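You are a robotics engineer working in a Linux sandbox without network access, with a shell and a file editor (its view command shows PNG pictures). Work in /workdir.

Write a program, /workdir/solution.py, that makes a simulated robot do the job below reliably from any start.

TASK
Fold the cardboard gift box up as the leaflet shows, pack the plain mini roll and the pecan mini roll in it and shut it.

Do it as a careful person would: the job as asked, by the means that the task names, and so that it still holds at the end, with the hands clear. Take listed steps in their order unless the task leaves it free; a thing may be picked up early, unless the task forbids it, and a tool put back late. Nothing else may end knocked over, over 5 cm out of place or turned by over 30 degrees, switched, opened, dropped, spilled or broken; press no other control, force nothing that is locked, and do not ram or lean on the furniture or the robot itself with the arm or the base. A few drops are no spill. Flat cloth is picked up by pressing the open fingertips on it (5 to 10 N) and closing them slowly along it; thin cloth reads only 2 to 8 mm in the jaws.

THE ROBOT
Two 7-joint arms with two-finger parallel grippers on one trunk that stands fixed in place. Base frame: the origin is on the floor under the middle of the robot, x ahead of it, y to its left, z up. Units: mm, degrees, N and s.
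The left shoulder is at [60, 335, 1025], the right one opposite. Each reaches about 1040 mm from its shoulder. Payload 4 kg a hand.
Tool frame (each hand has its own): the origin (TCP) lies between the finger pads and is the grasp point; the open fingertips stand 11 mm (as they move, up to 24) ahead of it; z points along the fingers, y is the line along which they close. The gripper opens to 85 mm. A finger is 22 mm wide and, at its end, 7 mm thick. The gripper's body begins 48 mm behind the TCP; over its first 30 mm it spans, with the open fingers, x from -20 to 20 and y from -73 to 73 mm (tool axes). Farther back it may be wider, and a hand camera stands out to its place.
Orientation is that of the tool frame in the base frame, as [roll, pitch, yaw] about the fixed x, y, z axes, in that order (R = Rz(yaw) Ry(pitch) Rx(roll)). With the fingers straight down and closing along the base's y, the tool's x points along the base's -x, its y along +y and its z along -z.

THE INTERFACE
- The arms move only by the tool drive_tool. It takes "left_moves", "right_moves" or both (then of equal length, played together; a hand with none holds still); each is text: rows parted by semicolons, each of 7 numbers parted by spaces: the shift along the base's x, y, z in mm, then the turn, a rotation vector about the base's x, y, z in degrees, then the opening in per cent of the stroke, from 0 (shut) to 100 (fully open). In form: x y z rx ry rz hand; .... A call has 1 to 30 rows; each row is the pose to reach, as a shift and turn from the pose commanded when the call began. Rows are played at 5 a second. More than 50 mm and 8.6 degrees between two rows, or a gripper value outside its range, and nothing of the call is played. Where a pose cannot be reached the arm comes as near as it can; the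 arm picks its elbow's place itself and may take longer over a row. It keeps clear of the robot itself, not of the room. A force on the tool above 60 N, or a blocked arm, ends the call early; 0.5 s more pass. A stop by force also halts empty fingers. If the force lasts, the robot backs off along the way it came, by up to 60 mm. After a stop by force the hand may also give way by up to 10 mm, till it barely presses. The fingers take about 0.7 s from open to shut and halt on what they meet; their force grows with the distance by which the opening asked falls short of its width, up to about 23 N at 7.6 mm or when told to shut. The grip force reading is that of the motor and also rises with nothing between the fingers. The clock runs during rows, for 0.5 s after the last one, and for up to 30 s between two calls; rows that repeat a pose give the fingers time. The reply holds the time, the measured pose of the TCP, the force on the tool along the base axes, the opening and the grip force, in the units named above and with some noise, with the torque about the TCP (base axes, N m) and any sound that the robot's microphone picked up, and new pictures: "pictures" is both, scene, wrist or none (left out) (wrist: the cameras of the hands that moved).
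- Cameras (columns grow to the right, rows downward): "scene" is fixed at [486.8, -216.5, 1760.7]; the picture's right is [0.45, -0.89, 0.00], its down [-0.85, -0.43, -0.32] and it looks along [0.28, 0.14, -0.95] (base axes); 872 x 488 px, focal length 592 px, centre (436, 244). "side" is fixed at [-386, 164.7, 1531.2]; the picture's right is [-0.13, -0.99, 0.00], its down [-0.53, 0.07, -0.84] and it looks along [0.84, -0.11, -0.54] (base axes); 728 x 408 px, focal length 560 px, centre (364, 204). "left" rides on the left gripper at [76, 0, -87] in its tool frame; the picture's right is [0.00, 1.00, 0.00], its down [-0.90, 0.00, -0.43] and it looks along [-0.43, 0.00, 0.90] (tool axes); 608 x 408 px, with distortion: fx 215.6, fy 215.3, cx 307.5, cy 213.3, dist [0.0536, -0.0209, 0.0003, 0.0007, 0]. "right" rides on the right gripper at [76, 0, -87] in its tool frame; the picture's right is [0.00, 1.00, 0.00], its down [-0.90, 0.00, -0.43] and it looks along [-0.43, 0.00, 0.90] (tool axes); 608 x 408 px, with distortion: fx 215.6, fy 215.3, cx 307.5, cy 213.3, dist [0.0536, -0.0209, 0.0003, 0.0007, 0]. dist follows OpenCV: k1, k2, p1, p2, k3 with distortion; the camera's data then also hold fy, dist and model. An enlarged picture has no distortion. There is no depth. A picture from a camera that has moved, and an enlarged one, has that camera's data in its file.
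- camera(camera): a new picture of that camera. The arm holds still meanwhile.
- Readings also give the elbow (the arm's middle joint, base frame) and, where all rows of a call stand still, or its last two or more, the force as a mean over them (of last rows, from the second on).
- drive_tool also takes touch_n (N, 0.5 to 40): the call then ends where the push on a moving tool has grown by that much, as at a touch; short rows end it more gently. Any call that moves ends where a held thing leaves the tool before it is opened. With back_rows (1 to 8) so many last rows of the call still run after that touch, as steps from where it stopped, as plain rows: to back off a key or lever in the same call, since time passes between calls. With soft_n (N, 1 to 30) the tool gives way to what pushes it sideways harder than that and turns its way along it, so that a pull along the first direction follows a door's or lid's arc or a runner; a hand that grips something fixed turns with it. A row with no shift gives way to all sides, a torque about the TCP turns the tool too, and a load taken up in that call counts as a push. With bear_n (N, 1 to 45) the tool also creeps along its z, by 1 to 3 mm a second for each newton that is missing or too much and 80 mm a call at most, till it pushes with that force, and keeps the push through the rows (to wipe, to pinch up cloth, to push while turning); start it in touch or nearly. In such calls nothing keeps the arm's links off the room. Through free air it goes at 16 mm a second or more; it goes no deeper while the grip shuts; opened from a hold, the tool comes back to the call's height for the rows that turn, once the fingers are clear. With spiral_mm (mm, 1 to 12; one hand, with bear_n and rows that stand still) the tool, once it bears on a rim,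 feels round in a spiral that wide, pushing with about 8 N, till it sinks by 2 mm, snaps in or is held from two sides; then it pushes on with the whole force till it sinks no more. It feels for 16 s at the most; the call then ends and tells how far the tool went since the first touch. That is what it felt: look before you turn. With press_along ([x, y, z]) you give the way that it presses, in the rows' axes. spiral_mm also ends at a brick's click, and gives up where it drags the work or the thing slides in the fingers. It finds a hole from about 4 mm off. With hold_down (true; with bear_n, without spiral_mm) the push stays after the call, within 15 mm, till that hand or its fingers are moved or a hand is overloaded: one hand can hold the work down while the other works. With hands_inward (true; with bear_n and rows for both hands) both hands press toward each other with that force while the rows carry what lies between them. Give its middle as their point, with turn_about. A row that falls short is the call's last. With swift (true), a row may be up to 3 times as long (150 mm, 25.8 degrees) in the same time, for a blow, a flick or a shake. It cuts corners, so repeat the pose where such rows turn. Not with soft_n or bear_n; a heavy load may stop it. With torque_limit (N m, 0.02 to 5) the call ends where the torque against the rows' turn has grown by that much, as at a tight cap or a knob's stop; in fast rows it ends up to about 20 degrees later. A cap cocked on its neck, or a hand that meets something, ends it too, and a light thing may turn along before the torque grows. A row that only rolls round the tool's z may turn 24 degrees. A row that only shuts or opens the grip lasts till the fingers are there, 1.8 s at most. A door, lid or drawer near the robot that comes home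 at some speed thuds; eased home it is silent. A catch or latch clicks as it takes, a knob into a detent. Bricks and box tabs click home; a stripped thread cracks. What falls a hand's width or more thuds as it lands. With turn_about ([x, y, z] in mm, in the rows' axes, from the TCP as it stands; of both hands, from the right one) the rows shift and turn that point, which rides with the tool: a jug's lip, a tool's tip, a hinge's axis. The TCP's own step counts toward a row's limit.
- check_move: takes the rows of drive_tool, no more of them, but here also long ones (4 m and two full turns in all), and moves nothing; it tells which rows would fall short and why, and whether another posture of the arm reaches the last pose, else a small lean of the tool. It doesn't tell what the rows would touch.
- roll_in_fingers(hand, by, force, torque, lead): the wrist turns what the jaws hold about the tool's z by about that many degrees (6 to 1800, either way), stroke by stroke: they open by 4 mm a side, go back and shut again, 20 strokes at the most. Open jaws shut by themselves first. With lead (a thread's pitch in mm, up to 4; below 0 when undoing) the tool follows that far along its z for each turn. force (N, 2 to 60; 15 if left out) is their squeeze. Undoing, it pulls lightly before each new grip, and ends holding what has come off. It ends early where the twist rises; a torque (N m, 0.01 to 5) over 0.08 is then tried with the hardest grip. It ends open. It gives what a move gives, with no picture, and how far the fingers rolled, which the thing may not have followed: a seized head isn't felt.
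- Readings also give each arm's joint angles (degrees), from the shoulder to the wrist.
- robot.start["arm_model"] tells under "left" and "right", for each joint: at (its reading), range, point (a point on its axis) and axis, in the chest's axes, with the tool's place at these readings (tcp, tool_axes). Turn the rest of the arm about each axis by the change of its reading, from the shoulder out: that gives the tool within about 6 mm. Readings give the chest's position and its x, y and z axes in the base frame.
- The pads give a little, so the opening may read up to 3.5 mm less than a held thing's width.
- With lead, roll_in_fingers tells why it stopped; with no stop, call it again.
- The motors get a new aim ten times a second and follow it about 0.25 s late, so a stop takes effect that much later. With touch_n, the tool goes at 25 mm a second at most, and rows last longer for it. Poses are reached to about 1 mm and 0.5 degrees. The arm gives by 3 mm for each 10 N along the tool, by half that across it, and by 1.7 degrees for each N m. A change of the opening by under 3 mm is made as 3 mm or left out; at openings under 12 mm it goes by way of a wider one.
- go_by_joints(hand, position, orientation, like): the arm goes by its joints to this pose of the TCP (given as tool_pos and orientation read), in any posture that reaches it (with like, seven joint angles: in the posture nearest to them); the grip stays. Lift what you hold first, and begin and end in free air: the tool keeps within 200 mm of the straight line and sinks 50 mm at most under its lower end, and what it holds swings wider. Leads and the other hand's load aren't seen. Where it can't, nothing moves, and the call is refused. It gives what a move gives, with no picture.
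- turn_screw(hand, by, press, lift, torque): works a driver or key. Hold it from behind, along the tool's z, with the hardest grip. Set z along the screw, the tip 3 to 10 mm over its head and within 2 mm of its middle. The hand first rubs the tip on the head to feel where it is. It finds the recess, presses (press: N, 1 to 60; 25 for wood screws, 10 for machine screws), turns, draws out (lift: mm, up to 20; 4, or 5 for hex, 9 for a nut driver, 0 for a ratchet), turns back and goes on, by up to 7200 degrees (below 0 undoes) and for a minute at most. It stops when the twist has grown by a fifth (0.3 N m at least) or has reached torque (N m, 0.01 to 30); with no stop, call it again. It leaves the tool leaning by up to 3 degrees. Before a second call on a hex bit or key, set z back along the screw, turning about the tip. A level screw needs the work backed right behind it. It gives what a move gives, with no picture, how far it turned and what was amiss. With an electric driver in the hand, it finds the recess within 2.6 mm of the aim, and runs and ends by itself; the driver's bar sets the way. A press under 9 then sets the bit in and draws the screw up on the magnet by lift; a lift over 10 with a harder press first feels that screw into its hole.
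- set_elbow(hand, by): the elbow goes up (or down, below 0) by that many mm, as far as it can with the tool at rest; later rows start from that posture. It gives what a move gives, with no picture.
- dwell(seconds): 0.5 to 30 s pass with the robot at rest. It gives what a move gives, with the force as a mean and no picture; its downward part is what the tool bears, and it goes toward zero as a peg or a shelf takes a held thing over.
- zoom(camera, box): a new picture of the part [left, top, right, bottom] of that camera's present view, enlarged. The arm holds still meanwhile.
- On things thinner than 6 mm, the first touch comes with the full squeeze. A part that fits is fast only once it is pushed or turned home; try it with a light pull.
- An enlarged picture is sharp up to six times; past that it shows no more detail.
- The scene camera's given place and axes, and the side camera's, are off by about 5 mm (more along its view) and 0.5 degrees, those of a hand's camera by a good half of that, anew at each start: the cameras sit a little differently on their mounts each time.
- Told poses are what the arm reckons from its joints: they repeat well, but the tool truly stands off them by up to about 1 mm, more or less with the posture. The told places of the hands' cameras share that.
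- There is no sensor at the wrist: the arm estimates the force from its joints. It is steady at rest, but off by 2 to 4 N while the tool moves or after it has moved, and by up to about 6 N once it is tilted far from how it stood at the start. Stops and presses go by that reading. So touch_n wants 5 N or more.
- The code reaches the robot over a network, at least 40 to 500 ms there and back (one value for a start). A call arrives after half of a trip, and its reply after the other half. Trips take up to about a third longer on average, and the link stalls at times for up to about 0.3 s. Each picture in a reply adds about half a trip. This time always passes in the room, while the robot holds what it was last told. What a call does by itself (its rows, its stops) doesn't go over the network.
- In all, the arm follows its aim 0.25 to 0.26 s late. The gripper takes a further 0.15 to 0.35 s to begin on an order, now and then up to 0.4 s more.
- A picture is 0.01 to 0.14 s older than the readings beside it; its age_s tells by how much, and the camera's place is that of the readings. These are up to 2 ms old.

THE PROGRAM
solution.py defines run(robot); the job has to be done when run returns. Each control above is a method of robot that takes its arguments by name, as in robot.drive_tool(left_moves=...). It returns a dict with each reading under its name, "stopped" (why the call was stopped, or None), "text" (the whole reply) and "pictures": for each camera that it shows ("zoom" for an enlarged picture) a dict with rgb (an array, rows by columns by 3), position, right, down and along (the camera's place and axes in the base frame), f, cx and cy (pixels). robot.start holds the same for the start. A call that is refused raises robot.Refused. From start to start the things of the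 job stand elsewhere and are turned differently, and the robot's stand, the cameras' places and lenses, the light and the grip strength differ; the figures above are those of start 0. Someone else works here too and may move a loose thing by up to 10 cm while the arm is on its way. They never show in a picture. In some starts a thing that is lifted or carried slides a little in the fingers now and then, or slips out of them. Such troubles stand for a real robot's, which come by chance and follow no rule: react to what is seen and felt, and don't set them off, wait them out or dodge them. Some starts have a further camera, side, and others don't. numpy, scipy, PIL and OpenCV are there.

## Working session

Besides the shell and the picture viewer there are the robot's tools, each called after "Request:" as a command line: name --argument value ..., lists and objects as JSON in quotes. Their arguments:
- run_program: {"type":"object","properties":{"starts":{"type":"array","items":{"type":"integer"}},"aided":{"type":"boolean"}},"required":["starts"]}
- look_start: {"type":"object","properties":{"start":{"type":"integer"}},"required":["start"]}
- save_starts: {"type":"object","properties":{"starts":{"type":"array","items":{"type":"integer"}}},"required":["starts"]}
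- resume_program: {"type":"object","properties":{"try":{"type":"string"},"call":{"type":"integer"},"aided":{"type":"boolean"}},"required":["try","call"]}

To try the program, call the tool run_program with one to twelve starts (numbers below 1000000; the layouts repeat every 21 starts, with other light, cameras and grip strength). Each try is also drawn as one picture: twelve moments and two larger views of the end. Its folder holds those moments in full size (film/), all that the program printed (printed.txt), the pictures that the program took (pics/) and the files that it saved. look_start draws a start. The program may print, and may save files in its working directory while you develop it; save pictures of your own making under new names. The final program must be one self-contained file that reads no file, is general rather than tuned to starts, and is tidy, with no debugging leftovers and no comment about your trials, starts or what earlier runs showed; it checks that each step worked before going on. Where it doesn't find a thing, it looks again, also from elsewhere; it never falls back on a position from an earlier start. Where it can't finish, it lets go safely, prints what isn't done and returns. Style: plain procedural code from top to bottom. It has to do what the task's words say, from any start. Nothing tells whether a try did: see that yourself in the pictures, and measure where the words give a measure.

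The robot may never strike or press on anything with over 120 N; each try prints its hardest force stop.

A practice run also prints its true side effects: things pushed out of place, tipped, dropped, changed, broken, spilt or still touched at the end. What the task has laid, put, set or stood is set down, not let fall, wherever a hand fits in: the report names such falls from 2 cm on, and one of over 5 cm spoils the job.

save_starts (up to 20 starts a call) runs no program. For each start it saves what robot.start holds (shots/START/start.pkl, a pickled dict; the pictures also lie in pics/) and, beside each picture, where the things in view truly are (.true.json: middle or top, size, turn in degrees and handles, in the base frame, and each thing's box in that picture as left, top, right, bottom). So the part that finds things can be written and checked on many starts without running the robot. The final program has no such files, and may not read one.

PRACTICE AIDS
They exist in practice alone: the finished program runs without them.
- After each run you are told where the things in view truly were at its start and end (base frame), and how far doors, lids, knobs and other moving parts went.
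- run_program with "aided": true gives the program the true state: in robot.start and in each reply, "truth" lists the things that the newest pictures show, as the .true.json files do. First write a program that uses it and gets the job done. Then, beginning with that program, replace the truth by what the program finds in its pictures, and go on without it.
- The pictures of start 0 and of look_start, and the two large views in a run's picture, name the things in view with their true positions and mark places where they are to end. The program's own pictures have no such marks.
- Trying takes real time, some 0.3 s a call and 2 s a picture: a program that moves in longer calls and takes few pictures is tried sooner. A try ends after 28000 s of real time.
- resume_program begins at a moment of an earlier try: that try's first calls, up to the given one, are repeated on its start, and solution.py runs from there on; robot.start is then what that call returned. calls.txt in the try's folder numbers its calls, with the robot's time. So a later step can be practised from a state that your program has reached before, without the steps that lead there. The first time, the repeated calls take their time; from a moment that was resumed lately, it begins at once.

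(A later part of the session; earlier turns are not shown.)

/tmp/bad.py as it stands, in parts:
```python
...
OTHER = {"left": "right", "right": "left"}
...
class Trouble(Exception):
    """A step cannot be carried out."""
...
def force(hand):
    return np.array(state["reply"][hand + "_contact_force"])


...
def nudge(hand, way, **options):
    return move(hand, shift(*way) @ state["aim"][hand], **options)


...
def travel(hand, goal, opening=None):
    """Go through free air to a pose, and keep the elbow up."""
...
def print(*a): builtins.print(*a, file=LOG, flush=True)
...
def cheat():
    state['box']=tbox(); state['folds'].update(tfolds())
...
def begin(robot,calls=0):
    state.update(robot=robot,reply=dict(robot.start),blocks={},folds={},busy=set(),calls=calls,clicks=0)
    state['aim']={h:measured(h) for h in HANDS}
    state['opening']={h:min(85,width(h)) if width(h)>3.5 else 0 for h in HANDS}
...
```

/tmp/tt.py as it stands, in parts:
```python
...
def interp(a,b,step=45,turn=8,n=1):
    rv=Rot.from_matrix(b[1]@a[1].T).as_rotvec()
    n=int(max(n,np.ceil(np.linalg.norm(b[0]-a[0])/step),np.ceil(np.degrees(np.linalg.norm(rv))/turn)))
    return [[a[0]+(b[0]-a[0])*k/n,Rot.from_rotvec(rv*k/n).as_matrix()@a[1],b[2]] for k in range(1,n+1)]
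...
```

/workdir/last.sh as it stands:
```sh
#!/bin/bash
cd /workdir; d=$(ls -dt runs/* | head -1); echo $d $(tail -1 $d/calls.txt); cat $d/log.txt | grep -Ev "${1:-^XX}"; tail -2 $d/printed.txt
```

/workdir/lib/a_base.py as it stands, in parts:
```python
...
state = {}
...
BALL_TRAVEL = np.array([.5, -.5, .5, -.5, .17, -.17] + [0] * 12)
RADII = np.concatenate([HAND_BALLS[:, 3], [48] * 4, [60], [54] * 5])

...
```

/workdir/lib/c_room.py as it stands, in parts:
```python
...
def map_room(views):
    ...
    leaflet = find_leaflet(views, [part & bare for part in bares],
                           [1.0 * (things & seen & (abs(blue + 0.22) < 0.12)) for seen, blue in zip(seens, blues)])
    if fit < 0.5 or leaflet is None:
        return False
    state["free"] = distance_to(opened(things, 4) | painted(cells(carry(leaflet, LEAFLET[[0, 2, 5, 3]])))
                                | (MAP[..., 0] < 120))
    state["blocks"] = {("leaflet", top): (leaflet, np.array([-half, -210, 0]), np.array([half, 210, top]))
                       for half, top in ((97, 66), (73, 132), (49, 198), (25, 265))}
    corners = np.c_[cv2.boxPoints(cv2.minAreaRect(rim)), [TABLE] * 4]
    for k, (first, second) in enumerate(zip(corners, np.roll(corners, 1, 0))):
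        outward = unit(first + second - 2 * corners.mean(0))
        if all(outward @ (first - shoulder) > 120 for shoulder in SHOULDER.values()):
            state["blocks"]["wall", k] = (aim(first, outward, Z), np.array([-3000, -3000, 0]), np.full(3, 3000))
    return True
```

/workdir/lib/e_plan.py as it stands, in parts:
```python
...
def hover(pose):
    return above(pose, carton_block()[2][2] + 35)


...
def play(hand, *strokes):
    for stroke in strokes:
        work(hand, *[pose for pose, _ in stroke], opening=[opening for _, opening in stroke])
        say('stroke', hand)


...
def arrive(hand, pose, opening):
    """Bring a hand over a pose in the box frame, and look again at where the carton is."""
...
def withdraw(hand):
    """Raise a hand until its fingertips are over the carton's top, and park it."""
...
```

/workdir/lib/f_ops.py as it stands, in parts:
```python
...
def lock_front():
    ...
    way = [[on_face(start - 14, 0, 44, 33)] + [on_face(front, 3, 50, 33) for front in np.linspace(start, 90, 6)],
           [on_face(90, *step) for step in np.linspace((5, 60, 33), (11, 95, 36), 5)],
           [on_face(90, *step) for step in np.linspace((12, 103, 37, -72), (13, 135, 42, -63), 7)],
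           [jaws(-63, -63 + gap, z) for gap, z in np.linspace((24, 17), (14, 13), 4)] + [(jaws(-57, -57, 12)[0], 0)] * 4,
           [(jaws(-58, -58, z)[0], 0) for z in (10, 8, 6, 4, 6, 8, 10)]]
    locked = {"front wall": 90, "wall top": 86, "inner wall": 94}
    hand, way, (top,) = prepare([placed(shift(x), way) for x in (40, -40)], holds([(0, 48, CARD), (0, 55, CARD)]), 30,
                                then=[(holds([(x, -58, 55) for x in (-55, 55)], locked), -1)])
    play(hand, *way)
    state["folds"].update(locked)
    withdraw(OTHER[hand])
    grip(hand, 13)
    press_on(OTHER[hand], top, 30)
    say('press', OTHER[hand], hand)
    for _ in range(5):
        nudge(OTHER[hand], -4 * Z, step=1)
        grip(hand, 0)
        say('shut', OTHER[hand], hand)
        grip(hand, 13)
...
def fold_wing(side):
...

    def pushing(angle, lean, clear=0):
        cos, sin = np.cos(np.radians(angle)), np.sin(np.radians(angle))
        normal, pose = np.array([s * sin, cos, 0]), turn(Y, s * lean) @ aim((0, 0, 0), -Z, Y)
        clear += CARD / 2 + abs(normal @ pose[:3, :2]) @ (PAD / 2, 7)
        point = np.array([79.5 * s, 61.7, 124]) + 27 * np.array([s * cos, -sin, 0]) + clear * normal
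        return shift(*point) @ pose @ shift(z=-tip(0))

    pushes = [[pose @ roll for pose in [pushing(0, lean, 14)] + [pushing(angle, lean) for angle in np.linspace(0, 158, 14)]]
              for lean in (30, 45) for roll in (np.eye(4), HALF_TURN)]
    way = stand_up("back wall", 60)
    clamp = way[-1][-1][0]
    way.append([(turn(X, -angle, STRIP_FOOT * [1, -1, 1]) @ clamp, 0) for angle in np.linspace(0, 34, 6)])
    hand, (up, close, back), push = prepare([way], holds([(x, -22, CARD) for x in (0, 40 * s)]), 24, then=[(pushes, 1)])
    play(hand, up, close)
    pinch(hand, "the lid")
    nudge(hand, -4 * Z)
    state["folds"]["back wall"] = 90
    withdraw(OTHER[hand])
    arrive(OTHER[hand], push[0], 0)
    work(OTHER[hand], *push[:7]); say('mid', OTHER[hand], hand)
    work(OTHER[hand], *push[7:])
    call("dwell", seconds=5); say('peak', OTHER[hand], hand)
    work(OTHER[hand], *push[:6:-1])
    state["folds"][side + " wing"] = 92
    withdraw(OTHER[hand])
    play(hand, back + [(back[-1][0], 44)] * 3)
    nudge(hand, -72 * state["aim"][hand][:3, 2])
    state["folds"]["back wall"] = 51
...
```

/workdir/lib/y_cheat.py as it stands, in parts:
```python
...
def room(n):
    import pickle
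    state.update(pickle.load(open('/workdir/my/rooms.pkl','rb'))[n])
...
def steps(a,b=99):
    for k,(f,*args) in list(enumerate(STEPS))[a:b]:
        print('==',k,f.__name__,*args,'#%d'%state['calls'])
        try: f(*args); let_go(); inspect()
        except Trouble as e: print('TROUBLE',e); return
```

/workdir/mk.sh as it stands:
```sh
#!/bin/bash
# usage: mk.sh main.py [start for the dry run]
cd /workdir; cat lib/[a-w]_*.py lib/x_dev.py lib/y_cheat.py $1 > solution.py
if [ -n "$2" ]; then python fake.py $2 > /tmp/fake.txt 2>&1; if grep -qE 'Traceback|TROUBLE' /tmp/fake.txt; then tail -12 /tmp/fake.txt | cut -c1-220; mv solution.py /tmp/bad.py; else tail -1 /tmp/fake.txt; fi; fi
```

```bash
cd /workdir && ./last.sh '^stroke|^PLAN' | cut -c1-210
```

```text
runs/055_start9 270 530.8 s drive_tool
== 0 raise_side left #0
bear #16 | l[-84.   0.  46.] e[0. 0. 0.] F[-7.2  1.7  4.2] w73.3 | box[2. 1. 1.] y0 t0 LS=37
seen #28 | box[-0.  0.  2.] y0 t0
== 1 raise_side right #28
bear #41 | r[80. -3. 50.] e[0. 0. 0.] F[ 7.8 -4.5  1.8] w73.3 | box[-3. -2.  1.] y0 t0 RS=43
seen #53 | box[0. 0. 2.] y0 t0
== 2 fold_ear left front #53
seen #66 | box[ 0. -0.  2.] y0 t0
seen #88 | box[ 0. -0.  2.] y0 t0
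== 3 fold_ear right front #88
seen #109 | box[-0. -0.  2.] y0 t0
== 4 fold_ear left back #109
seen #129 | box[-0. -0.  2.] y0 t0
== 5 fold_ear right back #129
seen #142 | box[-0.  0.  2.] y0 t0
seen #164 | box[0. 0. 2.] y0 t0
== 6 start_strip front wall #164
seen #175 | box[0. 0. 2.] y0 t0
== 7 crease_end front wall 20 20 #175
seen #197 | box[0. 0. 2.] y0 t0
== 8 lock_front #197
    STOP stopped in row 7 (right hand): the held thing left the tool; the commanded pose is now the measured 
press #222 | l[-64. -58.  78.] e[ 0.3 -0.1 13.2] F[-10.4   1.8  20.3] w0.0 | r[ 41. -56.  37.] e[0.2 0.4 2.9] F[ 0.2  0.5 -0.7] w14.1 | box[0. 0. 2.] y0 t0 IW=108 WT=64
shut #224 | l[-64. -57.  77.] e[ 0.6  0.8 16.2] F[-11.1   5.   29. ] w0.0 | r[ 41. -58.  37.] e[ 0.3 -1.1  2.9] F[-0.  -2.3 -0.8] w9.6 | box[0. 0. 2.] y0 t0 IW=107 WT=73
    heard: click, click
loose #225 | l[-63. -58.  76.] e[ 1.   0.4 15.3] F[-7.8  2.8 25.2] w0.0 | r[ 40. -56.  37.] e[-0.6  0.4  3.1] F[-1.4 -1.3 -0.7] w14.1 | box[0. 0. 3.] y0 t1 IW=97 WT=82 RS=89 LS=89
seen #233 | box[-0.  0.  2.] y0 t0
== 9 start_strip back wall #233
seen #246 | box[0. 0. 1.] y0 t0
== 10 fold_wing left #246
    right hand out of reach, approached as far as the arm can: row 8 (row 8: the arm would meet the other arm; short by 16.0 mm and 7.0 degrees)
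    MEET [(8, 22, 12), (15, 21, 12), (16, 21, 11), (22, 22, 11)] [-4, 30]
    right hand out of reach, approached as far as the arm can: row 1
    right hand out of reach, approached as far as the arm can: row 1 (row 1: the arm would meet the other arm; short by 17.0 mm and 7.0 degrees)
    MEET [(8, 22, 12), (15, 21, 12), (16, 21, 11), (22, 22, 11)] [-4, 29]
    right hand out of reach, approached as far as the arm can: row 1
    right hand out of reach, approached as far as the arm can: row 1 (row 1: the arm would meet the other arm; short by 17.0 mm and 7.0 degrees)
    MEET [(8, 22, 12), (15, 21, 12), (16, 21, 11), (22, 22, 11)] [-4, 29]
TROUBLE no free way for the right hand
```

```bash
cd /workdir && sed -i 's/RADII = np.concatenate(\[HAND_BALLS\[:, 3\], \[48\] \* 4, \[60\], \[54\] \* 5\])/RADII = np.concatenate([HAND_BALLS[:, 3], [70] * 4, [85], [75] * 5])/' lib/a_base.py && grep -n "RADII =" lib/a_base.py; grep -E "FE=|BE=|LS=|RS=" runs/055_start9/log.txt | head -16 | sed 's/|.*| box/ box/' | tr '\n' ';'; cat > src/e28.py <<'EOF'
TRAY={'left side':89,'right side':90,'left front ear':90,'right front ear':90,'left back ear':86,'right back ear':86,'front wall':90,'wall top':86,'inner wall':94}
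def run(robot):
    begin(robot,246); state['folds']={**TRAY,'back wall':18}; cheat(); room(9)
    steps(10)
EOF
./mk.sh src/e28.py 9
```

```text
108:RADII = np.concatenate([HAND_BALLS[:, 3], [70] * 4, [85], [75] * 5])
bear #16  box[2. 1. 1.] y0 t0 LS=37;stroke #17  box[1. 1. 1.] y0 t0 LS=67;stroke #18  box[1. 1. 1.] y0 t0 LS=107;stroke #19  box[1. 1. 1.] y0 t0 LS=143 LBE=-16 LFE=-16;stroke #21  box[1. 1. 1.] y0 t0 LS=86 LBE=-12 LFE=-12;bear #41  box[-3. -2.  1.] y0 t0 RS=43;stroke #42  box[-1. -1.  1.] y0 t0 RS=63;stroke #43  box[-1. -1.  1.] y0 t0 RS=118;stroke #44  box[-1. -1.  1.] y0 t0 RS=142 RBE=-13 RFE=-13;stroke #46  box[-1. -1.  1.] y-1 t0 RS=86;stroke #77  box[0. 0. 1.] y0 t0 LFE=-2;stroke #79  box[ 1. -0.  2.] y0 t0 LFE=150 LS=90;stroke #81  box[ 1. -0.  2.] y0 t0 LFE=87 LS=86;stroke #99  box[-0.  0.  2.] y0 t0 RFE=-2;stroke #101  box[-0.  0.  1.] y0 t0 RFE=150 RS=90;stroke #103  box[0. 1. 1.] y0 t0 RFE=87 RS=86;start 9 calls 124 sim 259 cpu 5.9
```

Request:
resume_program --try "055_start9" --call 246 --aided true

```text
start 9: the program ran to its end; ended at 550 s after 39 calls; force stops 0; side effects: gift box lid is still touched; gift box flap is still touched; picture: runs/056_start9/film.png
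truly, at the start (base frame, mm): cardboard gift box middle [453.0, -201.0, 741.0], turned -28.0 degrees; plain mini roll middle [692.0, -737.0, 767.0], turned 148.0 degrees; cardboard gift box inside top [453.0, -199.0, 743.0], turned -28.0 degrees; pecan mini roll middle [557.0, -652.0, 767.0], turned 148.0 degrees; cardboard gift box left back ear middle [397.0, -74.0, 741.0], turned to 0.0 degrees (shut 90.0, open 0.0); cardboard gift box left lid wing middle [446.0, -5.0, 741.0], turned to 0.0 degrees (shut 90.0, open 0.0); cardboard gift box left side middle [356.0, -150.0, 741.0], turned to 0.0 degrees (shut 90.0, open 0.0); cardboard gift box back wall middle [493.0, -124.0, 741.0], turned to -0.0 degrees (shut 90.0, open 0.0); cardboard gift box lid middle [531.0, -53.0, 741.0], turned to -0.0 degrees (shut 90.0, open 0.0); cardboard gift box lid flap middle [566.0, 15.0, 741.0], turned to 0.0 degrees (shut 90.0, open 0.0); cardboard gift box inner wall middle [387.0, -326.0, 741.0], turned to -0.0 degrees (shut 90.0, open 0.0); cardboard gift box left front ear middle [316.0, -227.0, 741.0], turned to -0.0 degrees (shut 90.0, open 0.0); cardboard gift box wall top middle [399.0, -302.0, 741.0], turned to -0.0 degrees (shut 90.0, open 0.0); cardboard gift box right lid wing middle [618.0, -95.0, 741.0], turned to 0.0 degrees (shut 90.0, open 0.0); cardboard gift box front wall middle [412.0, -277.0, 741.0], turned to -0.0 degrees (shut 90.0, open 0.0); cardboard gift box right back ear middle [588.0, -175.0, 741.0], turned to 0.0 degrees (shut 90.0, open 0.0)
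truly, at the end (base frame, mm): cardboard gift box middle [501.0, -152.0, 741.0], turned -15.0 degrees; plain mini roll middle [692.0, -737.0, 767.0], turned 148.0 degrees; cardboard gift box inside top [502.0, -151.0, 743.0], turned -15.0 degrees; pecan mini roll middle [557.0, -652.0, 767.0], turned 148.0 degrees; cardboard gift box lid flap middle [518.0, -90.0, 923.0], turned to -0.9 degrees (shut 90.0, open 0.0); cardboard gift box lid middle [518.0, -90.0, 847.0], turned to 3.8 degrees (shut 90.0, open 0.0); cardboard gift box left lid wing middle [424.0, -65.0, 850.0], turned to 0.5 degrees (shut 90.0, open 0.0); cardboard gift box right lid wing middle [612.0, -116.0, 850.0], turned to 0.1 degrees (shut 90.0, open 0.0); cardboard gift box back wall middle [518.0, -91.0, 766.0], turned to 86.6 degrees (shut 90.0, open 0.0); cardboard gift box left back ear middle [462.0, -81.0, 766.0], turned to 89.3 degrees (shut 90.0, open 0.0); cardboard gift box right back ear middle [571.0, -111.0, 766.0], turned to 89.3 degrees (shut 90.0, open 0.0); cardboard gift box wall top middle [486.0, -209.0, 791.0], turned to 79.3 degrees (shut 90.0, open 0.0); cardboard gift box left side middle [420.0, -130.0, 766.0], turned to 89.3 degrees (shut 90.0, open 0.0); cardboard gift box right side middle [583.0, -174.0, 766.0], turned to 88.9 degrees (shut 90.0, open 0.0); cardboard gift box inner wall middle [487.0, -205.0, 768.0], turned to 99.7 degrees (shut 90.0, open 0.0); cardboard gift box front wall middle [485.0, -212.0, 766.0], turned to 89.5 degrees (shut 90.0, open 0.0)
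truly, parts that move: cardboard gift box left back ear turns from 90 (shut) to 0 (open) degrees: 0 at the start, -27.9 to 150 on the way, 89.3 at the end; cardboard gift box left lid wing turns from 90 (shut) to 0 (open) degrees: 0 at the start, 0 to 0.5 on the way, 0.5 at the end; cardboard gift box left side turns from 90 (shut) to 0 (open) degrees: 0 at the start, 0 to 146.8 on the way, 89.3 at the end; cardboard gift box back wall turns from 90 (shut) to 0 (open) degrees: -0 at the start, -1 to 87.4 on the way, 86.6 at the end; cardboard gift box lid turns from 90 (shut) to 0 (open) degrees: -0 at the start, -0.3 to 10.7 on the way, 3.8 at the end; cardboard gift box lid flap turns from 90 (shut) to 0 (open) degrees: 0 at the start, -1.6 to 2.5 on the way, -0.9 at the end; cardboard gift box inner wall turns from 90 (shut) to 0 (open) degrees: -0 at the start, -0.4 to 126.7 on the way, 99.7 at the end; cardboard gift box left front ear turns from 90 (shut) to 0 (open) degrees: -0 at the start, -27.9 to 150.1 on the way, 89.6 at the end
```

```bash
cd /workdir && ./last.sh | cut -c1-210
```

```text
runs/056_start9 285 549.8 s drive_tool
== 10 fold_wing left #246
PLAN 4.0 [2.2 0.  0.1 1.7] left [ 500. -150.] -15 slide [[0.0, 0.5, -0.9], [-40.0, -24.6, 29.5]] [[0.7, 0.0, -0.7], [-123.7, 84.2, 141.2]]
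seen #259 | box[ 0. -0.  1.] y0 t0 WT=79 LFE=90 FW=90 IW=100 RFE=90 LS=89 RS=89
PLAN 1.8 [0.  0.  0.1 1.7] left [ 501. -150.] -15  [[0.0, 0.5, -0.9], [-40.0, -24.6, 29.5]] [[0.7, 0.0, -0.7], [-123.7, 84.2, 141.2]]
stroke #270 | l[ -0.  43. 210.] e[-0.3  0.  -0.4] F[-0.5  3.1  1.1] w41.9 | box[ 1. -0.  1.] y0 t0 FL=2 LBE=89 BW=81 LID=11 RBE=89
stroke #271 | l[ -0.  62. 168.] e[-0.2  0.6 -0.2] F[ 1.2 -0.4  1.8] w15.7 | box[0. 1. 1.] y0 t0 FL=1 LID=7 BW=82
    right hand out of reach, approached as far as the arm can: row 2 (row 2: the arm would meet the robot's body; short by 8.0 mm and 4.0 degrees)
    MEET [(23, 22, 12), (29, 23, 12), (32, 17, 1), (33, 17, 0)] [4, 61]
    right hand out of reach, approached as far as the arm can: row 1
    right hand out of reach, approached as far as the arm can: row 1 (row 1: the arm would meet the robot's body; short by 8.0 mm and 4.0 degrees)
    MEET [(24, 22, 12), (30, 23, 12), (33, 17, 1), (34, 17, 0)] [3, 60]
    right hand out of reach, approached as far as the arm can: row 1
    right hand out of reach, approached as far as the arm can: row 1 (row 1: the arm would meet the robot's body; short by 7.0 mm and 4.0 degrees)
    MEET [(24, 22, 12), (30, 23, 12), (33, 17, 1), (34, 17, 0)] [3, 60]
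TROUBLE no free way for the right hand
```

```bash
cd /workdir && ls runs/056_start9/film | tail -5; tail -3 runs/056_start9/calls.txt | cut -c1-300; python - <<'EOF'
import cv2,numpy as np
a=cv2.imread('runs/056_start9/film.png'); print(a.shape)
b=cv2.imread('shots/15/pics/000_side.png')
cv2.imwrite('my/v1.png',np.hstack([cv2.resize(a[610:990,:640],(687,408)),b]))
EOF
```

```text
07_217s.png
08_273s.png
09_387s.png
10_479s.png
11_550s.png
283 547.9 s drive_tool
284 548.9 s set_elbow
285 549.8 s drive_tool
(1000, 1280, 3)
```

View /workdir/my/v1.png

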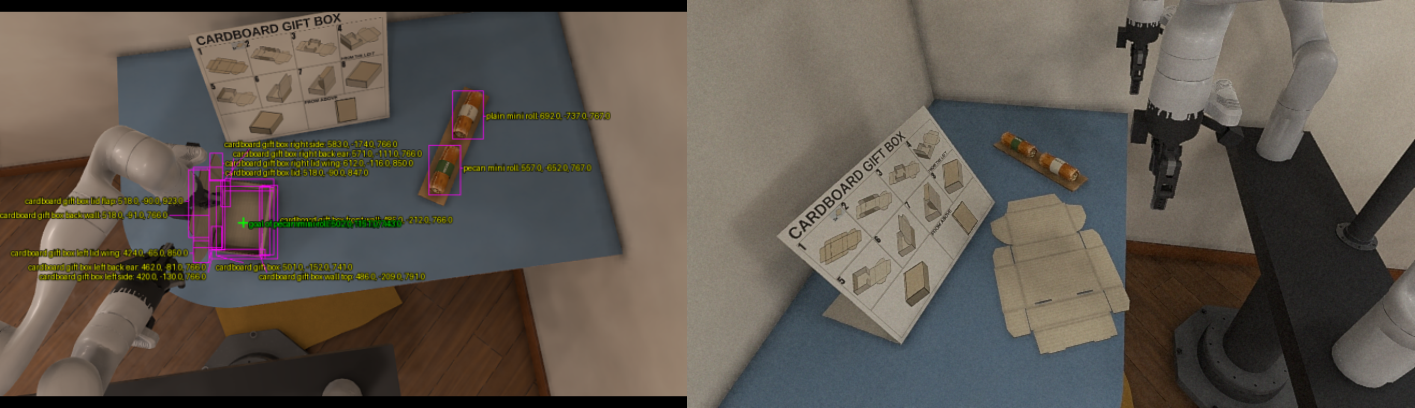

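```bash
cd /workdir && python - <<'EOF'
s=open('lib/c_room.py').read()
s=s.replace('''    corners = np.c_[cv2.boxPoints''','''    state["blocks"]["mast", 0] = (np.eye(4), np.array([-100, -110, 0]), np.array([110, 110, 2000]))
    corners = np.c_[cv2.boxPoints''')
open('lib/c_room.py','w').write(s)
EOF
python t_room.py >/dev/null; ./mk.sh src/e28.py 9
```

```text
start 9 calls 121 sim 253 cpu 7.3
```

Request:
resume_program --try "055_start9" --call 246 --aided true

```text
start 9: the program ran to its end; ended at 766 s after 146 calls; force stops 1, the hardest at 67 N; side effects: gift box front is still touched; gift box roll is still touched; gift box lid is still touched; picture: runs/057_start9/film.png
truly, at the start (base frame, mm): cardboard gift box middle [453.0, -201.0, 741.0], turned -28.0 degrees; plain mini roll middle [692.0, -737.0, 767.0], turned 148.0 degrees; cardboard gift box inside top [453.0, -199.0, 743.0], turned -28.0 degrees; pecan mini roll middle [557.0, -652.0, 767.0], turned 148.0 degrees; cardboard gift box left back ear middle [397.0, -74.0, 741.0], turned to 0.0 degrees (shut 90.0, open 0.0); cardboard gift box left lid wing middle [446.0, -5.0, 741.0], turned to 0.0 degrees (shut 90.0, open 0.0); cardboard gift box left side middle [356.0, -150.0, 741.0], turned to 0.0 degrees (shut 90.0, open 0.0); cardboard gift box back wall middle [493.0, -124.0, 741.0], turned to -0.0 degrees (shut 90.0, open 0.0); cardboard gift box lid middle [531.0, -53.0, 741.0], turned to -0.0 degrees (shut 90.0, open 0.0); cardboard gift box lid flap middle [566.0, 15.0, 741.0], turned to 0.0 degrees (shut 90.0, open 0.0); cardboard gift box inner wall middle [387.0, -326.0, 741.0], turned to -0.0 degrees (shut 90.0, open 0.0); cardboard gift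 box left front ear middle [316.0, -227.0, 741.0], turned to -0.0 degrees (shut 90.0, open 0.0); cardboard gift box wall top middle [399.0, -302.0, 741.0], turned to -0.0 degrees (shut 90.0, open 0.0); cardboard gift box right lid wing middle [618.0, -95.0, 741.0], turned to 0.0 degrees (shut 90.0, open 0.0); cardboard gift box front wall middle [412.0, -277.0, 741.0], turned to -0.0 degrees (shut 90.0, open 0.0); cardboard gift box right back ear middle [588.0, -175.0, 741.0], turned to 0.0 degrees (shut 90.0, open 0.0)
truly, at the end (base frame, mm): cardboard gift box middle [416.0, -67.0, 741.0], turned -22.0 degrees; plain mini roll middle [692.0, -737.0, 767.0], turned 148.0 degrees; cardboard gift box inside top [417.0, -65.0, 743.0], turned -22.0 degrees; pecan mini roll middle [557.0, -652.0, 767.0], turned 148.0 degrees; cardboard gift box lid middle [425.0, -45.0, 833.0], turned to 40.7 degrees (shut 90.0, open 0.0); cardboard gift box lid flap middle [404.0, -98.0, 872.0], turned to 57.6 degrees (shut 90.0, open 0.0); cardboard gift box wall top middle [394.0, -121.0, 791.0], turned to 87.2 degrees (shut 90.0, open 0.0); cardboard gift box front wall middle [393.0, -124.0, 766.0], turned to 89.8 degrees (shut 90.0, open 0.0); cardboard gift box inner wall middle [396.0, -117.0, 767.0], turned to 92.0 degrees (shut 90.0, open 0.0); cardboard gift box right lid wing middle [495.0, -91.0, 823.0], turned to 84.8 degrees (shut 90.0, open 0.0); cardboard gift box right side middle [494.0, -99.0, 766.0], turned to 89.7 degrees (shut 90.0, open 0.0); cardboard gift box left lid wing middle [343.0, -27.0, 823.0], turned to 78.0 degrees (shut 90.0, open 0.0); cardboard gift box back wall middle [440.0, -10.0, 766.0], turned to 90.8 degrees (shut 90.0, open 0.0); cardboard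 gift box left back ear middle [384.0, 5.0, 766.0], turned to 98.5 degrees (shut 90.0, open 0.0); cardboard gift box right back ear middle [490.0, -39.0, 766.0], turned to 98.5 degrees (shut 90.0, open 0.0); cardboard gift box left side middle [338.0, -35.0, 766.0], turned to 89.1 degrees (shut 90.0, open 0.0)
truly, parts that move: cardboard gift box left back ear turns from 90 (shut) to 0 (open) degrees: 0 at the start, 0 to 108.7 on the way, 98.5 at the end; cardboard gift box left lid wing turns from 90 (shut) to 0 (open) degrees: 0 at the start, 0 to 142.2 on the way, 78 at the end; cardboard gift box left side turns from 90 (shut) to 0 (open) degrees: 0 at the start, 0 to 89.8 on the way, 89.1 at the end; cardboard gift box back wall turns from 90 (shut) to 0 (open) degrees: -0 at the start, -0 to 91.3 on the way, 90.8 at the end; cardboard gift box lid turns from 90 (shut) to 0 (open) degrees: -0 at the start, -0.8 to 41.5 on the way, 40.7 at the end; cardboard gift box lid flap turns from 90 (shut) to 0 (open) degrees: 0 at the start, -2.2 to 101.6 on the way, 57.6 at the end; cardboard gift box inner wall turns from 90 (shut) to 0 (open) degrees: -0 at the start, -0 to 99.7 on the way, 92 at the end; cardboard gift box left front ear turns from 90 (shut) to 0 (open) degrees: -0 at the start, -0 to 90.1 on the way, 89.9 at the end
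```

```bash
cd /workdir && ./last.sh | cut -c1-210
```

```text
runs/057_start9 392 765.6 s drive_tool
== 10 fold_wing left #246
PLAN 6.3 [3.8 0.4 0.  1.7] right [ 400. -125.] -135 slide [[0.4, 0.2, -0.9], [-42.3, -23.3, 29.5]] [[0.7, 0.0, -0.7], [-123.7, 84.2, 141.2]]
seen #261 | box[0. 0. 1.] y0 t0 RBE=86 RS=89 BW=18 WT=79 LBE=86 IW=100 FW=90
PLAN 2.9 [0.8 0.3 0.  1.7] right [ 400. -127.] -135  [[0.4, 0.2, -0.9], [-42.3, -23.3, 29.5]] [[0.7, 0.0, -0.7], [-123.7, 84.2, 141.2]]
stroke #273 | r[ -0.  43. 211.] e[-0.1 -0.5  0.1] F[-0.4 -1.6 -0.4] w41.9 | box[1. 0. 1.] y0 t0 FL=2 LFE=90 LS=90 IW=86 WT=94 LBE=89 BW=81 RFE=90 LID=11 RBE=89
stroke #274 | r[  0.  61. 168.] e[ 0.4 -0.5 -0.2] F[ 0.1 -2.5  0.3] w15.7 | box[1. 0. 1.] y0 t0 FL=1 LID=7 BW=83
mid #284 | l[-122.   45.  142.] e[-1.9  1.6  0.8] F[-2.1  6.3 -0.1] w0.0 | r[ -1.  61. 168.] e[-2.1 -3.5  3.9] F[ 0.5 -6.4  8.4] w3.5 | box[ 3. -5.  1.] y3 t0 FL=-0 LW=41 LID=5 BW=85 WT=93
peak #286 | l[-79.  40. 142.] e[-3.4 -1.1  0.3] F[-3.5 -1.8  0.3] w0.0 | r[  2.  65. 168.] e[0.8 0.  2.9] F[ 3.6 -1.5  7.4] w3.2 | box[ 3. -9.  1.] y0 t0 LW=142 LID=12 BW=77
stroke #291 | r[  0. 155. 140.] e[0.  0.3 0.2] F[ 0.4 -3.1 -0.7] w44.2 | box[ 1. -2.  2.] y0 t0 LID=2 LW=83 BW=49 RBE=87 LBE=87
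seen #296 | box[0. 0. 1.] y0 t0 FL=1 BW=42
== 11 fold_wing right #296
PLAN 5.0 [2.8 0.5 0.  1.6] left [425. -50.] -60 slide [[-0.4, 0.3, -0.9], [42.3, -23.3, 29.5]] [[-0.7, 0.0, -0.7], [123.7, 84.2, 141.2]]
seen #308 | box[-0. -0.  1.] y0 t0
PLAN 2.2 [0.  0.5 0.  1.6] left [425. -51.] -60  [[-0.4, 0.3, -0.9], [42.3, -23.3, 29.5]] [[-0.7, 0.0, -0.7], [123.7, 84.2, 141.2]]
stroke #320 | l[  1.  43. 209.] e[ 0.6  0.1 -1.5] F[ 1.1  1.5 -0.6] w41.9 | box[-0. -0.  2.] y0 t0 WT=94 RBE=89 BW=85 LID=6 LBE=89
stroke #321 | l[  1.  62. 167.] e[ 0.7  0.7 -1.8] F[ 0.7  0.8 -0.7] w15.7 | box[-0. -0.  2.] y0 t0 BW=83
mid #330 | r[120.  47. 141.] e[-0.1  3.1  0. ] F[-1.4  5.7 -2.7] w0.0 | l[  1.  60. 167.] e[ 3.7 -4.9  2. ] F[ 1.4 -5.1  5.4] w4.8 | box[ -5. -10.   1.] y-5 t0 RW=33
peak #332 | r[ 78.  41. 140.] e[ 2.3 -0.1 -1.1] F[ 2.  -3.5 -0.3] w0.0 | l[ -2.  65. 164.] e[ 0.1  0.2 -0.1] F[-2.9  1.6  1.6] w3.2 | box[ -2. -14.   1.] y0 t0 RW=145 LID=16 BW=73
stroke #336 | l[  1. 156. 138.] e[ 1.3  0.7 -1.9] F[1.8 1.1 0.1] w44.2 | box[-0. -1.  1.] y0 t0 LID=5 RW=85 BW=46 RBE=87 LBE=87
seen #342 | box[-0. -0.  1.] y0 t0
== 12 crease_end back wall 22 35 #342
PLAN 0.0 [0. 0. 0.] left [423. -55.] -60  [[-0.4, 0.3, -0.9], [42.3, -23.3, 29.5]]
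stroke #354 | l[-25.  43. 209.] e[ 0.2 -0.6 -1.7] F[2.3 2.7 1.4] w41.3 | box[0. 0. 2.] y0 t0 RBE=89 BW=83 LID=9 LBE=89
stroke #355 | l[-25.  61. 199.] e[-0.  -1.  -1.7] F[-0.4  1.7 -0.5] w14.7 | box[0. 0. 2.] y0 t0 BW=81
stroke #357 | l[-25. 191.  91.] e[-0.2  0.2 -1.1] F[0.6 2.2 1.3] w3.2 | box[0. 0. 1.] y0 t0 FL=102 LID=4 RBE=87 BW=19
stroke #359 | l[-24. 168. 149.] e[ 0.7 -0.7 -1. ] F[0.5 1.5 1.5] w48.0 | box[-0. -1.  1.] y0 t0 FL=58 BW=37
seen #367 | box[0. 0. 1.] y0 t0
== 13 shut_lid #367
PLAN 4.0 [2.2 0.1 1.7] left [475. -50.] -60 slide [[-0.4, 0.4, -0.8], [80.8, -79.6, 72.1]]
seen #378 | box[-0. -0.  1.] y0 t0
PLAN 1.8 [0.  0.1 1.7] left [475. -49.] -60  [[-0.4, 0.4, -0.8], [80.8, -79.6, 72.1]]
stroke #388 | l[-30.  80. 178.] e[0.3 0.5 0.5] F[ 0.6  2.2 -1. ] w0.0 | box[-0. -0.  2.] y0 t0 LID=10 WT=93 RBE=89 BW=80
stroke #389 | l[-30. -16. 144.] e[-0.1  7.9 11.9] F[-5.6  8.9 18.9] w0.0 | box[-10. -21.   1.] y14 t0 LID=42 LW=82 BW=91 LBE=91 RBE=90
stroke #390 | l[-30. -52. 141.] e[-0.2  8.4 19.9] F[-12.1  10.2  33.3] w0.0 | box[-14. -54.   1.] y33 t0 WT=91 IW=88 LW=80 LBE=98 RBE=98
stroke #391 | l[-30. -44. 132.] e[-0.3  9.9 29.6] F[-18.1  10.9  50.4] w0.0 | box[-14. -54.   1.] y34 t0 WT=88 IW=91 LW=78 LBE=109 RBE=108
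    STOP stopped in row 4 (left hand): the force on the tool passed its limit at 67 N (the readings are from 
TROUBLE a move ended early: stopped in row 4 (left hand): the force on the tool passed its limit at 67 N (the readings are from after the stop); the commanded pose is now the measured one
```

```bash
cd /workdir && python - <<'EOF'
s=open('lib/f_ops.py').read()
s=s.replace('''        point = np.array([79.5 * s, 61.7, 124]) + 27 * np.array([s * cos, -sin, 0]) + clear * normal
''','''        radius = np.interp(angle, (0, 90, 170), (38, 31, 28))
        point = np.array([79.5 * s, 61.7, 120]) + radius * np.array([s * cos, -sin, 0]) + clear * normal
''')
s=s.replace("np.linspace(0, 158, 14)","np.linspace(0, 168, 14)")
s=s.replace('''    nudge(hand, -4 * Z)
    state["folds"]["back wall"] = 90
    withdraw(OTHER[hand])
    arrive(OTHER[hand], push[0], 0)
''','''    nudge(hand, -2 * Z)
    state["folds"]["back wall"] = 90
    withdraw(OTHER[hand])
    travel(OTHER[hand], state["box"] @ hover(push[0]), 0)
    state["busy"].add(OTHER[hand])
''')
s=s.replace('''    play(hand, *way)
    state["folds"].update({"back wall": 90, "lid": 90, "flap": 90})
''','''    unloaded = force(hand)
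    for stroke in way[:-1]:
        for first in range(0, len(stroke), 3):
            play(hand, stroke[first:first + 3])
            if np.linalg.norm(force(hand) - unloaded) > 16:
                raise Trouble("the lid sticks")
    play(hand, way[-1])
    state["folds"].update({"back wall": 90, "lid": 90, "flap": 90})
''')
open('lib/f_ops.py','w').write(s)
EOF
./mk.sh src/e28.py 9
```

```text
start 9 calls 131 sim 260 cpu 7.2
```

Request:
resume_program --try "055_start9" --call 246 --aided true

```text
start 9: the program ran to its end; ended at 703 s after 106 calls; force stops 0; side effects: gift box flap is still touched; gift box roll is still touched; picture: runs/058_start9/film.png
truly, at the start (base frame, mm): cardboard gift box middle [453.0, -201.0, 741.0], turned -28.0 degrees; plain mini roll middle [692.0, -737.0, 767.0], turned 148.0 degrees; cardboard gift box inside top [453.0, -199.0, 743.0], turned -28.0 degrees; pecan mini roll middle [557.0, -652.0, 767.0], turned 148.0 degrees; cardboard gift box left back ear middle [397.0, -74.0, 741.0], turned to 0.0 degrees (shut 90.0, open 0.0); cardboard gift box left lid wing middle [446.0, -5.0, 741.0], turned to 0.0 degrees (shut 90.0, open 0.0); cardboard gift box left side middle [356.0, -150.0, 741.0], turned to 0.0 degrees (shut 90.0, open 0.0); cardboard gift box back wall middle [493.0, -124.0, 741.0], turned to -0.0 degrees (shut 90.0, open 0.0); cardboard gift box lid middle [531.0, -53.0, 741.0], turned to -0.0 degrees (shut 90.0, open 0.0); cardboard gift box lid flap middle [566.0, 15.0, 741.0], turned to 0.0 degrees (shut 90.0, open 0.0); cardboard gift box inner wall middle [387.0, -326.0, 741.0], turned to -0.0 degrees (shut 90.0, open 0.0); cardboard gift box left front ear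 middle [316.0, -227.0, 741.0], turned to -0.0 degrees (shut 90.0, open 0.0); cardboard gift box wall top middle [399.0, -302.0, 741.0], turned to -0.0 degrees (shut 90.0, open 0.0); cardboard gift box right lid wing middle [618.0, -95.0, 741.0], turned to 0.0 degrees (shut 90.0, open 0.0); cardboard gift box front wall middle [412.0, -277.0, 741.0], turned to -0.0 degrees (shut 90.0, open 0.0); cardboard gift box right back ear middle [588.0, -175.0, 741.0], turned to 0.0 degrees (shut 90.0, open 0.0)
truly, at the end (base frame, mm): cardboard gift box middle [423.0, -54.0, 741.0], turned -61.0 degrees; plain mini roll middle [692.0, -737.0, 767.0], turned 148.0 degrees; cardboard gift box inside top [424.0, -53.0, 743.0], turned -61.0 degrees; pecan mini roll middle [557.0, -652.0, 767.0], turned 148.0 degrees; cardboard gift box right front ear middle [399.0, -130.0, 766.0], turned to 89.6 degrees (shut 90.0, open 0.0); cardboard gift box right side middle [464.0, -127.0, 766.0], turned to 89.9 degrees (shut 90.0, open 0.0); cardboard gift box lid flap middle [487.0, -17.0, 898.0], turned to 10.2 degrees (shut 90.0, open 0.0); cardboard gift box inner wall middle [375.0, -81.0, 766.0], turned to 84.2 degrees (shut 90.0, open 0.0); cardboard gift box wall top middle [372.0, -82.0, 790.0], turned to 95.3 degrees (shut 90.0, open 0.0); cardboard gift box front wall middle [369.0, -84.0, 766.0], turned to 89.5 degrees (shut 90.0, open 0.0); cardboard gift box right back ear middle [503.0, -74.0, 766.0], turned to 86.8 degrees (shut 90.0, open 0.0); cardboard gift box right lid wing middle [526.0, -86.0, 823.0], turned to 93.9 degrees (shut 90.0, open 0.0); cardboard gift box back wall middle [495.0, -13.0, 755.0], turned to 32.9 degrees (shut 90.0, open 0.0); cardboard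 gift box lid middle [503.0, -9.0, 824.0], turned to 68.1 degrees (shut 90.0, open 0.0); cardboard gift box left side middle [382.0, 20.0, 766.0], turned to 89.9 degrees (shut 90.0, open 0.0); cardboard gift box left back ear middle [447.0, 25.0, 766.0], turned to 86.9 degrees (shut 90.0, open 0.0)
truly, parts that move: cardboard gift box left back ear turns from 90 (shut) to 0 (open) degrees: 0 at the start, 0 to 89.4 on the way, 86.9 at the end; cardboard gift box left lid wing turns from 90 (shut) to 0 (open) degrees: 0 at the start, 0 to 158.8 on the way, 92.8 at the end; cardboard gift box left side turns from 90 (shut) to 0 (open) degrees: 0 at the start, 0 to 89.9 on the way, 89.9 at the end; cardboard gift box back wall turns from 90 (shut) to 0 (open) degrees: -0 at the start, -0 to 87 on the way, 32.9 at the end; cardboard gift box lid turns from 90 (shut) to 0 (open) degrees: -0 at the start, -0.6 to 68.1 on the way, 68.1 at the end; cardboard gift box lid flap turns from 90 (shut) to 0 (open) degrees: 0 at the start, -1.4 to 10.6 on the way, 10.2 at the end; cardboard gift box inner wall turns from 90 (shut) to 0 (open) degrees: -0 at the start, -0 to 99.7 on the way, 84.2 at the end; cardboard gift box left front ear turns from 90 (shut) to 0 (open) degrees: -0 at the start, -0 to 90.1 on the way, 89.6 at the end
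```

```bash
cd /workdir && ./last.sh '^PLAN|^stroke #2|^stroke #3[0-6]' | cut -c1-210
```

```text
runs/058_start9 352 702.6 s drive_tool
== 10 fold_wing left #246
seen #261 | box[ 0. -0.  1.] y0 t0 RBE=86 RS=89 BW=18 WT=79 LBE=86 IW=100 FW=90
mid #282 | l[-123.   38.  138.] e[-1.4  0.8  0.3] F[-1.9  4.2 -2.7] w0.0 | r[ -0.  60. 169.] e[-0.3 -1.5  2.4] F[-0.2 -5.3  3.7] w3.5 | box[ 3. -7.  1.] y2 t0 FL=-0 LW=51 BW=84 WT=92
peak #284 | l[-75.  44. 136.] e[-3.7 -2.3 -1.3] F[-4.2 -1.7  0. ] w0.0 | r[  2.  64. 168.] e[1.7 2.1 1.3] F[ 2.8 -0.5  4.5] w3.2 | box[  1. -10.   1.] y0 t0 LW=159 LID=12 BW=77
seen #294 | box[ 0. -0.  1.] y0 t0 BW=42
== 11 fold_wing right #294
seen #306 | box[ 1. -0.  1.] y0 t0
mid #326 | r[123.  38. 137.] e[ 1.9  1.6 -0.1] F[ 0.6  3.8 -2.4] w0.0 | l[  1.  58. 167.] e[ 1.4 -3.5  0.2] F[ 0.8 -1.6  3.5] w3.5 | box[-2. -9.  1.] y-2 t0 RW=49 LBE=89 WT=94
peak #328 | r[ 74.  44. 137.] e[ 2.3 -1.7 -0.5] F[ 0.9 -4.3 -1.6] w0.0 | l[ -1.  64. 166.] e[-1.   2.1 -1.1] F[-4.4  2.   0.5] w3.2 | box[ -2. -11.   2.] y0 t0 RW=160 LID=13 BW=76
seen #338 | box[0. 0. 1.] y0 t0
== 12 crease_end back wall 22 35 #338
TROUBLE the fingers missed the back wall
```

```bash
cd /workdir && sed -n '/#326/,$p' runs/058_start9/log.txt | cut -c1-200; ls runs/058_start9/pics | tail -4; python - <<'EOF'
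import cv2,numpy as np,glob
f=sorted(glob.glob('runs/058_start9/pics/*.png'))[-3:]
a=cv2.imread('runs/058_start9/film.png')
cv2.imwrite('my/v1.png',np.hstack([cv2.resize(cv2.imread(g),(456,306)) for g in f[1:]]+[cv2.resize(a[600:,660:1260],(456,306))]))
EOF
```

```text
mid #326 | r[123.  38. 137.] e[ 1.9  1.6 -0.1] F[ 0.6  3.8 -2.4] w0.0 | l[  1.  58. 167.] e[ 1.4 -3.5  0.2] F[ 0.8 -1.6  3.5] w3.5 | box[-2. -9.  1.] y-2 t0 RW=49 LBE=89 WT=94
peak #328 | r[ 74.  44. 137.] e[ 2.3 -1.7 -0.5] F[ 0.9 -4.3 -1.6] w0.0 | l[ -1.  64. 166.] e[-1.   2.1 -1.1] F[-4.4  2.   0.5] w3.2 | box[ -2. -11.   2.] y0 t0 RW=160 LID=13 BW=76
stroke #332 | l[  1. 154. 139.] e[ 1.2 -0.6 -0.9] F[ 1.4  1.4 -2.4] w44.2 | box[-1. -1.  2.] y0 t0 LID=2 RW=94 BW=50 RBE=87 LBE=87
seen #338 | box[0. 0. 1.] y0 t0
== 12 crease_end back wall 22 35 #338
PLAN 0.2 [0.2 0.  0. ] left [423. -53.] -60  [[-0.4, 0.3, -0.9], [42.3, -23.3, 29.5]]
stroke #350 | l[-24.  43. 211.] e[ 0.5  0.1 -0.3] F[0.4 1.1 3.8] w41.3 | box[ 1. -0.  1.] y0 t0 WT=95 FL=11 BW=47 LID=50
stroke #351 | l[-24.  61. 201.] e[ 0.5 -0.3  0.4] F[-1.3  0.6  4.1] w14.7 | box[ 1. -0.  1.] y0 t0 BW=31 LID=67
TROUBLE the fingers missed the back wall
392_right.json
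392_right.png
399_left.json
399_left.png
```

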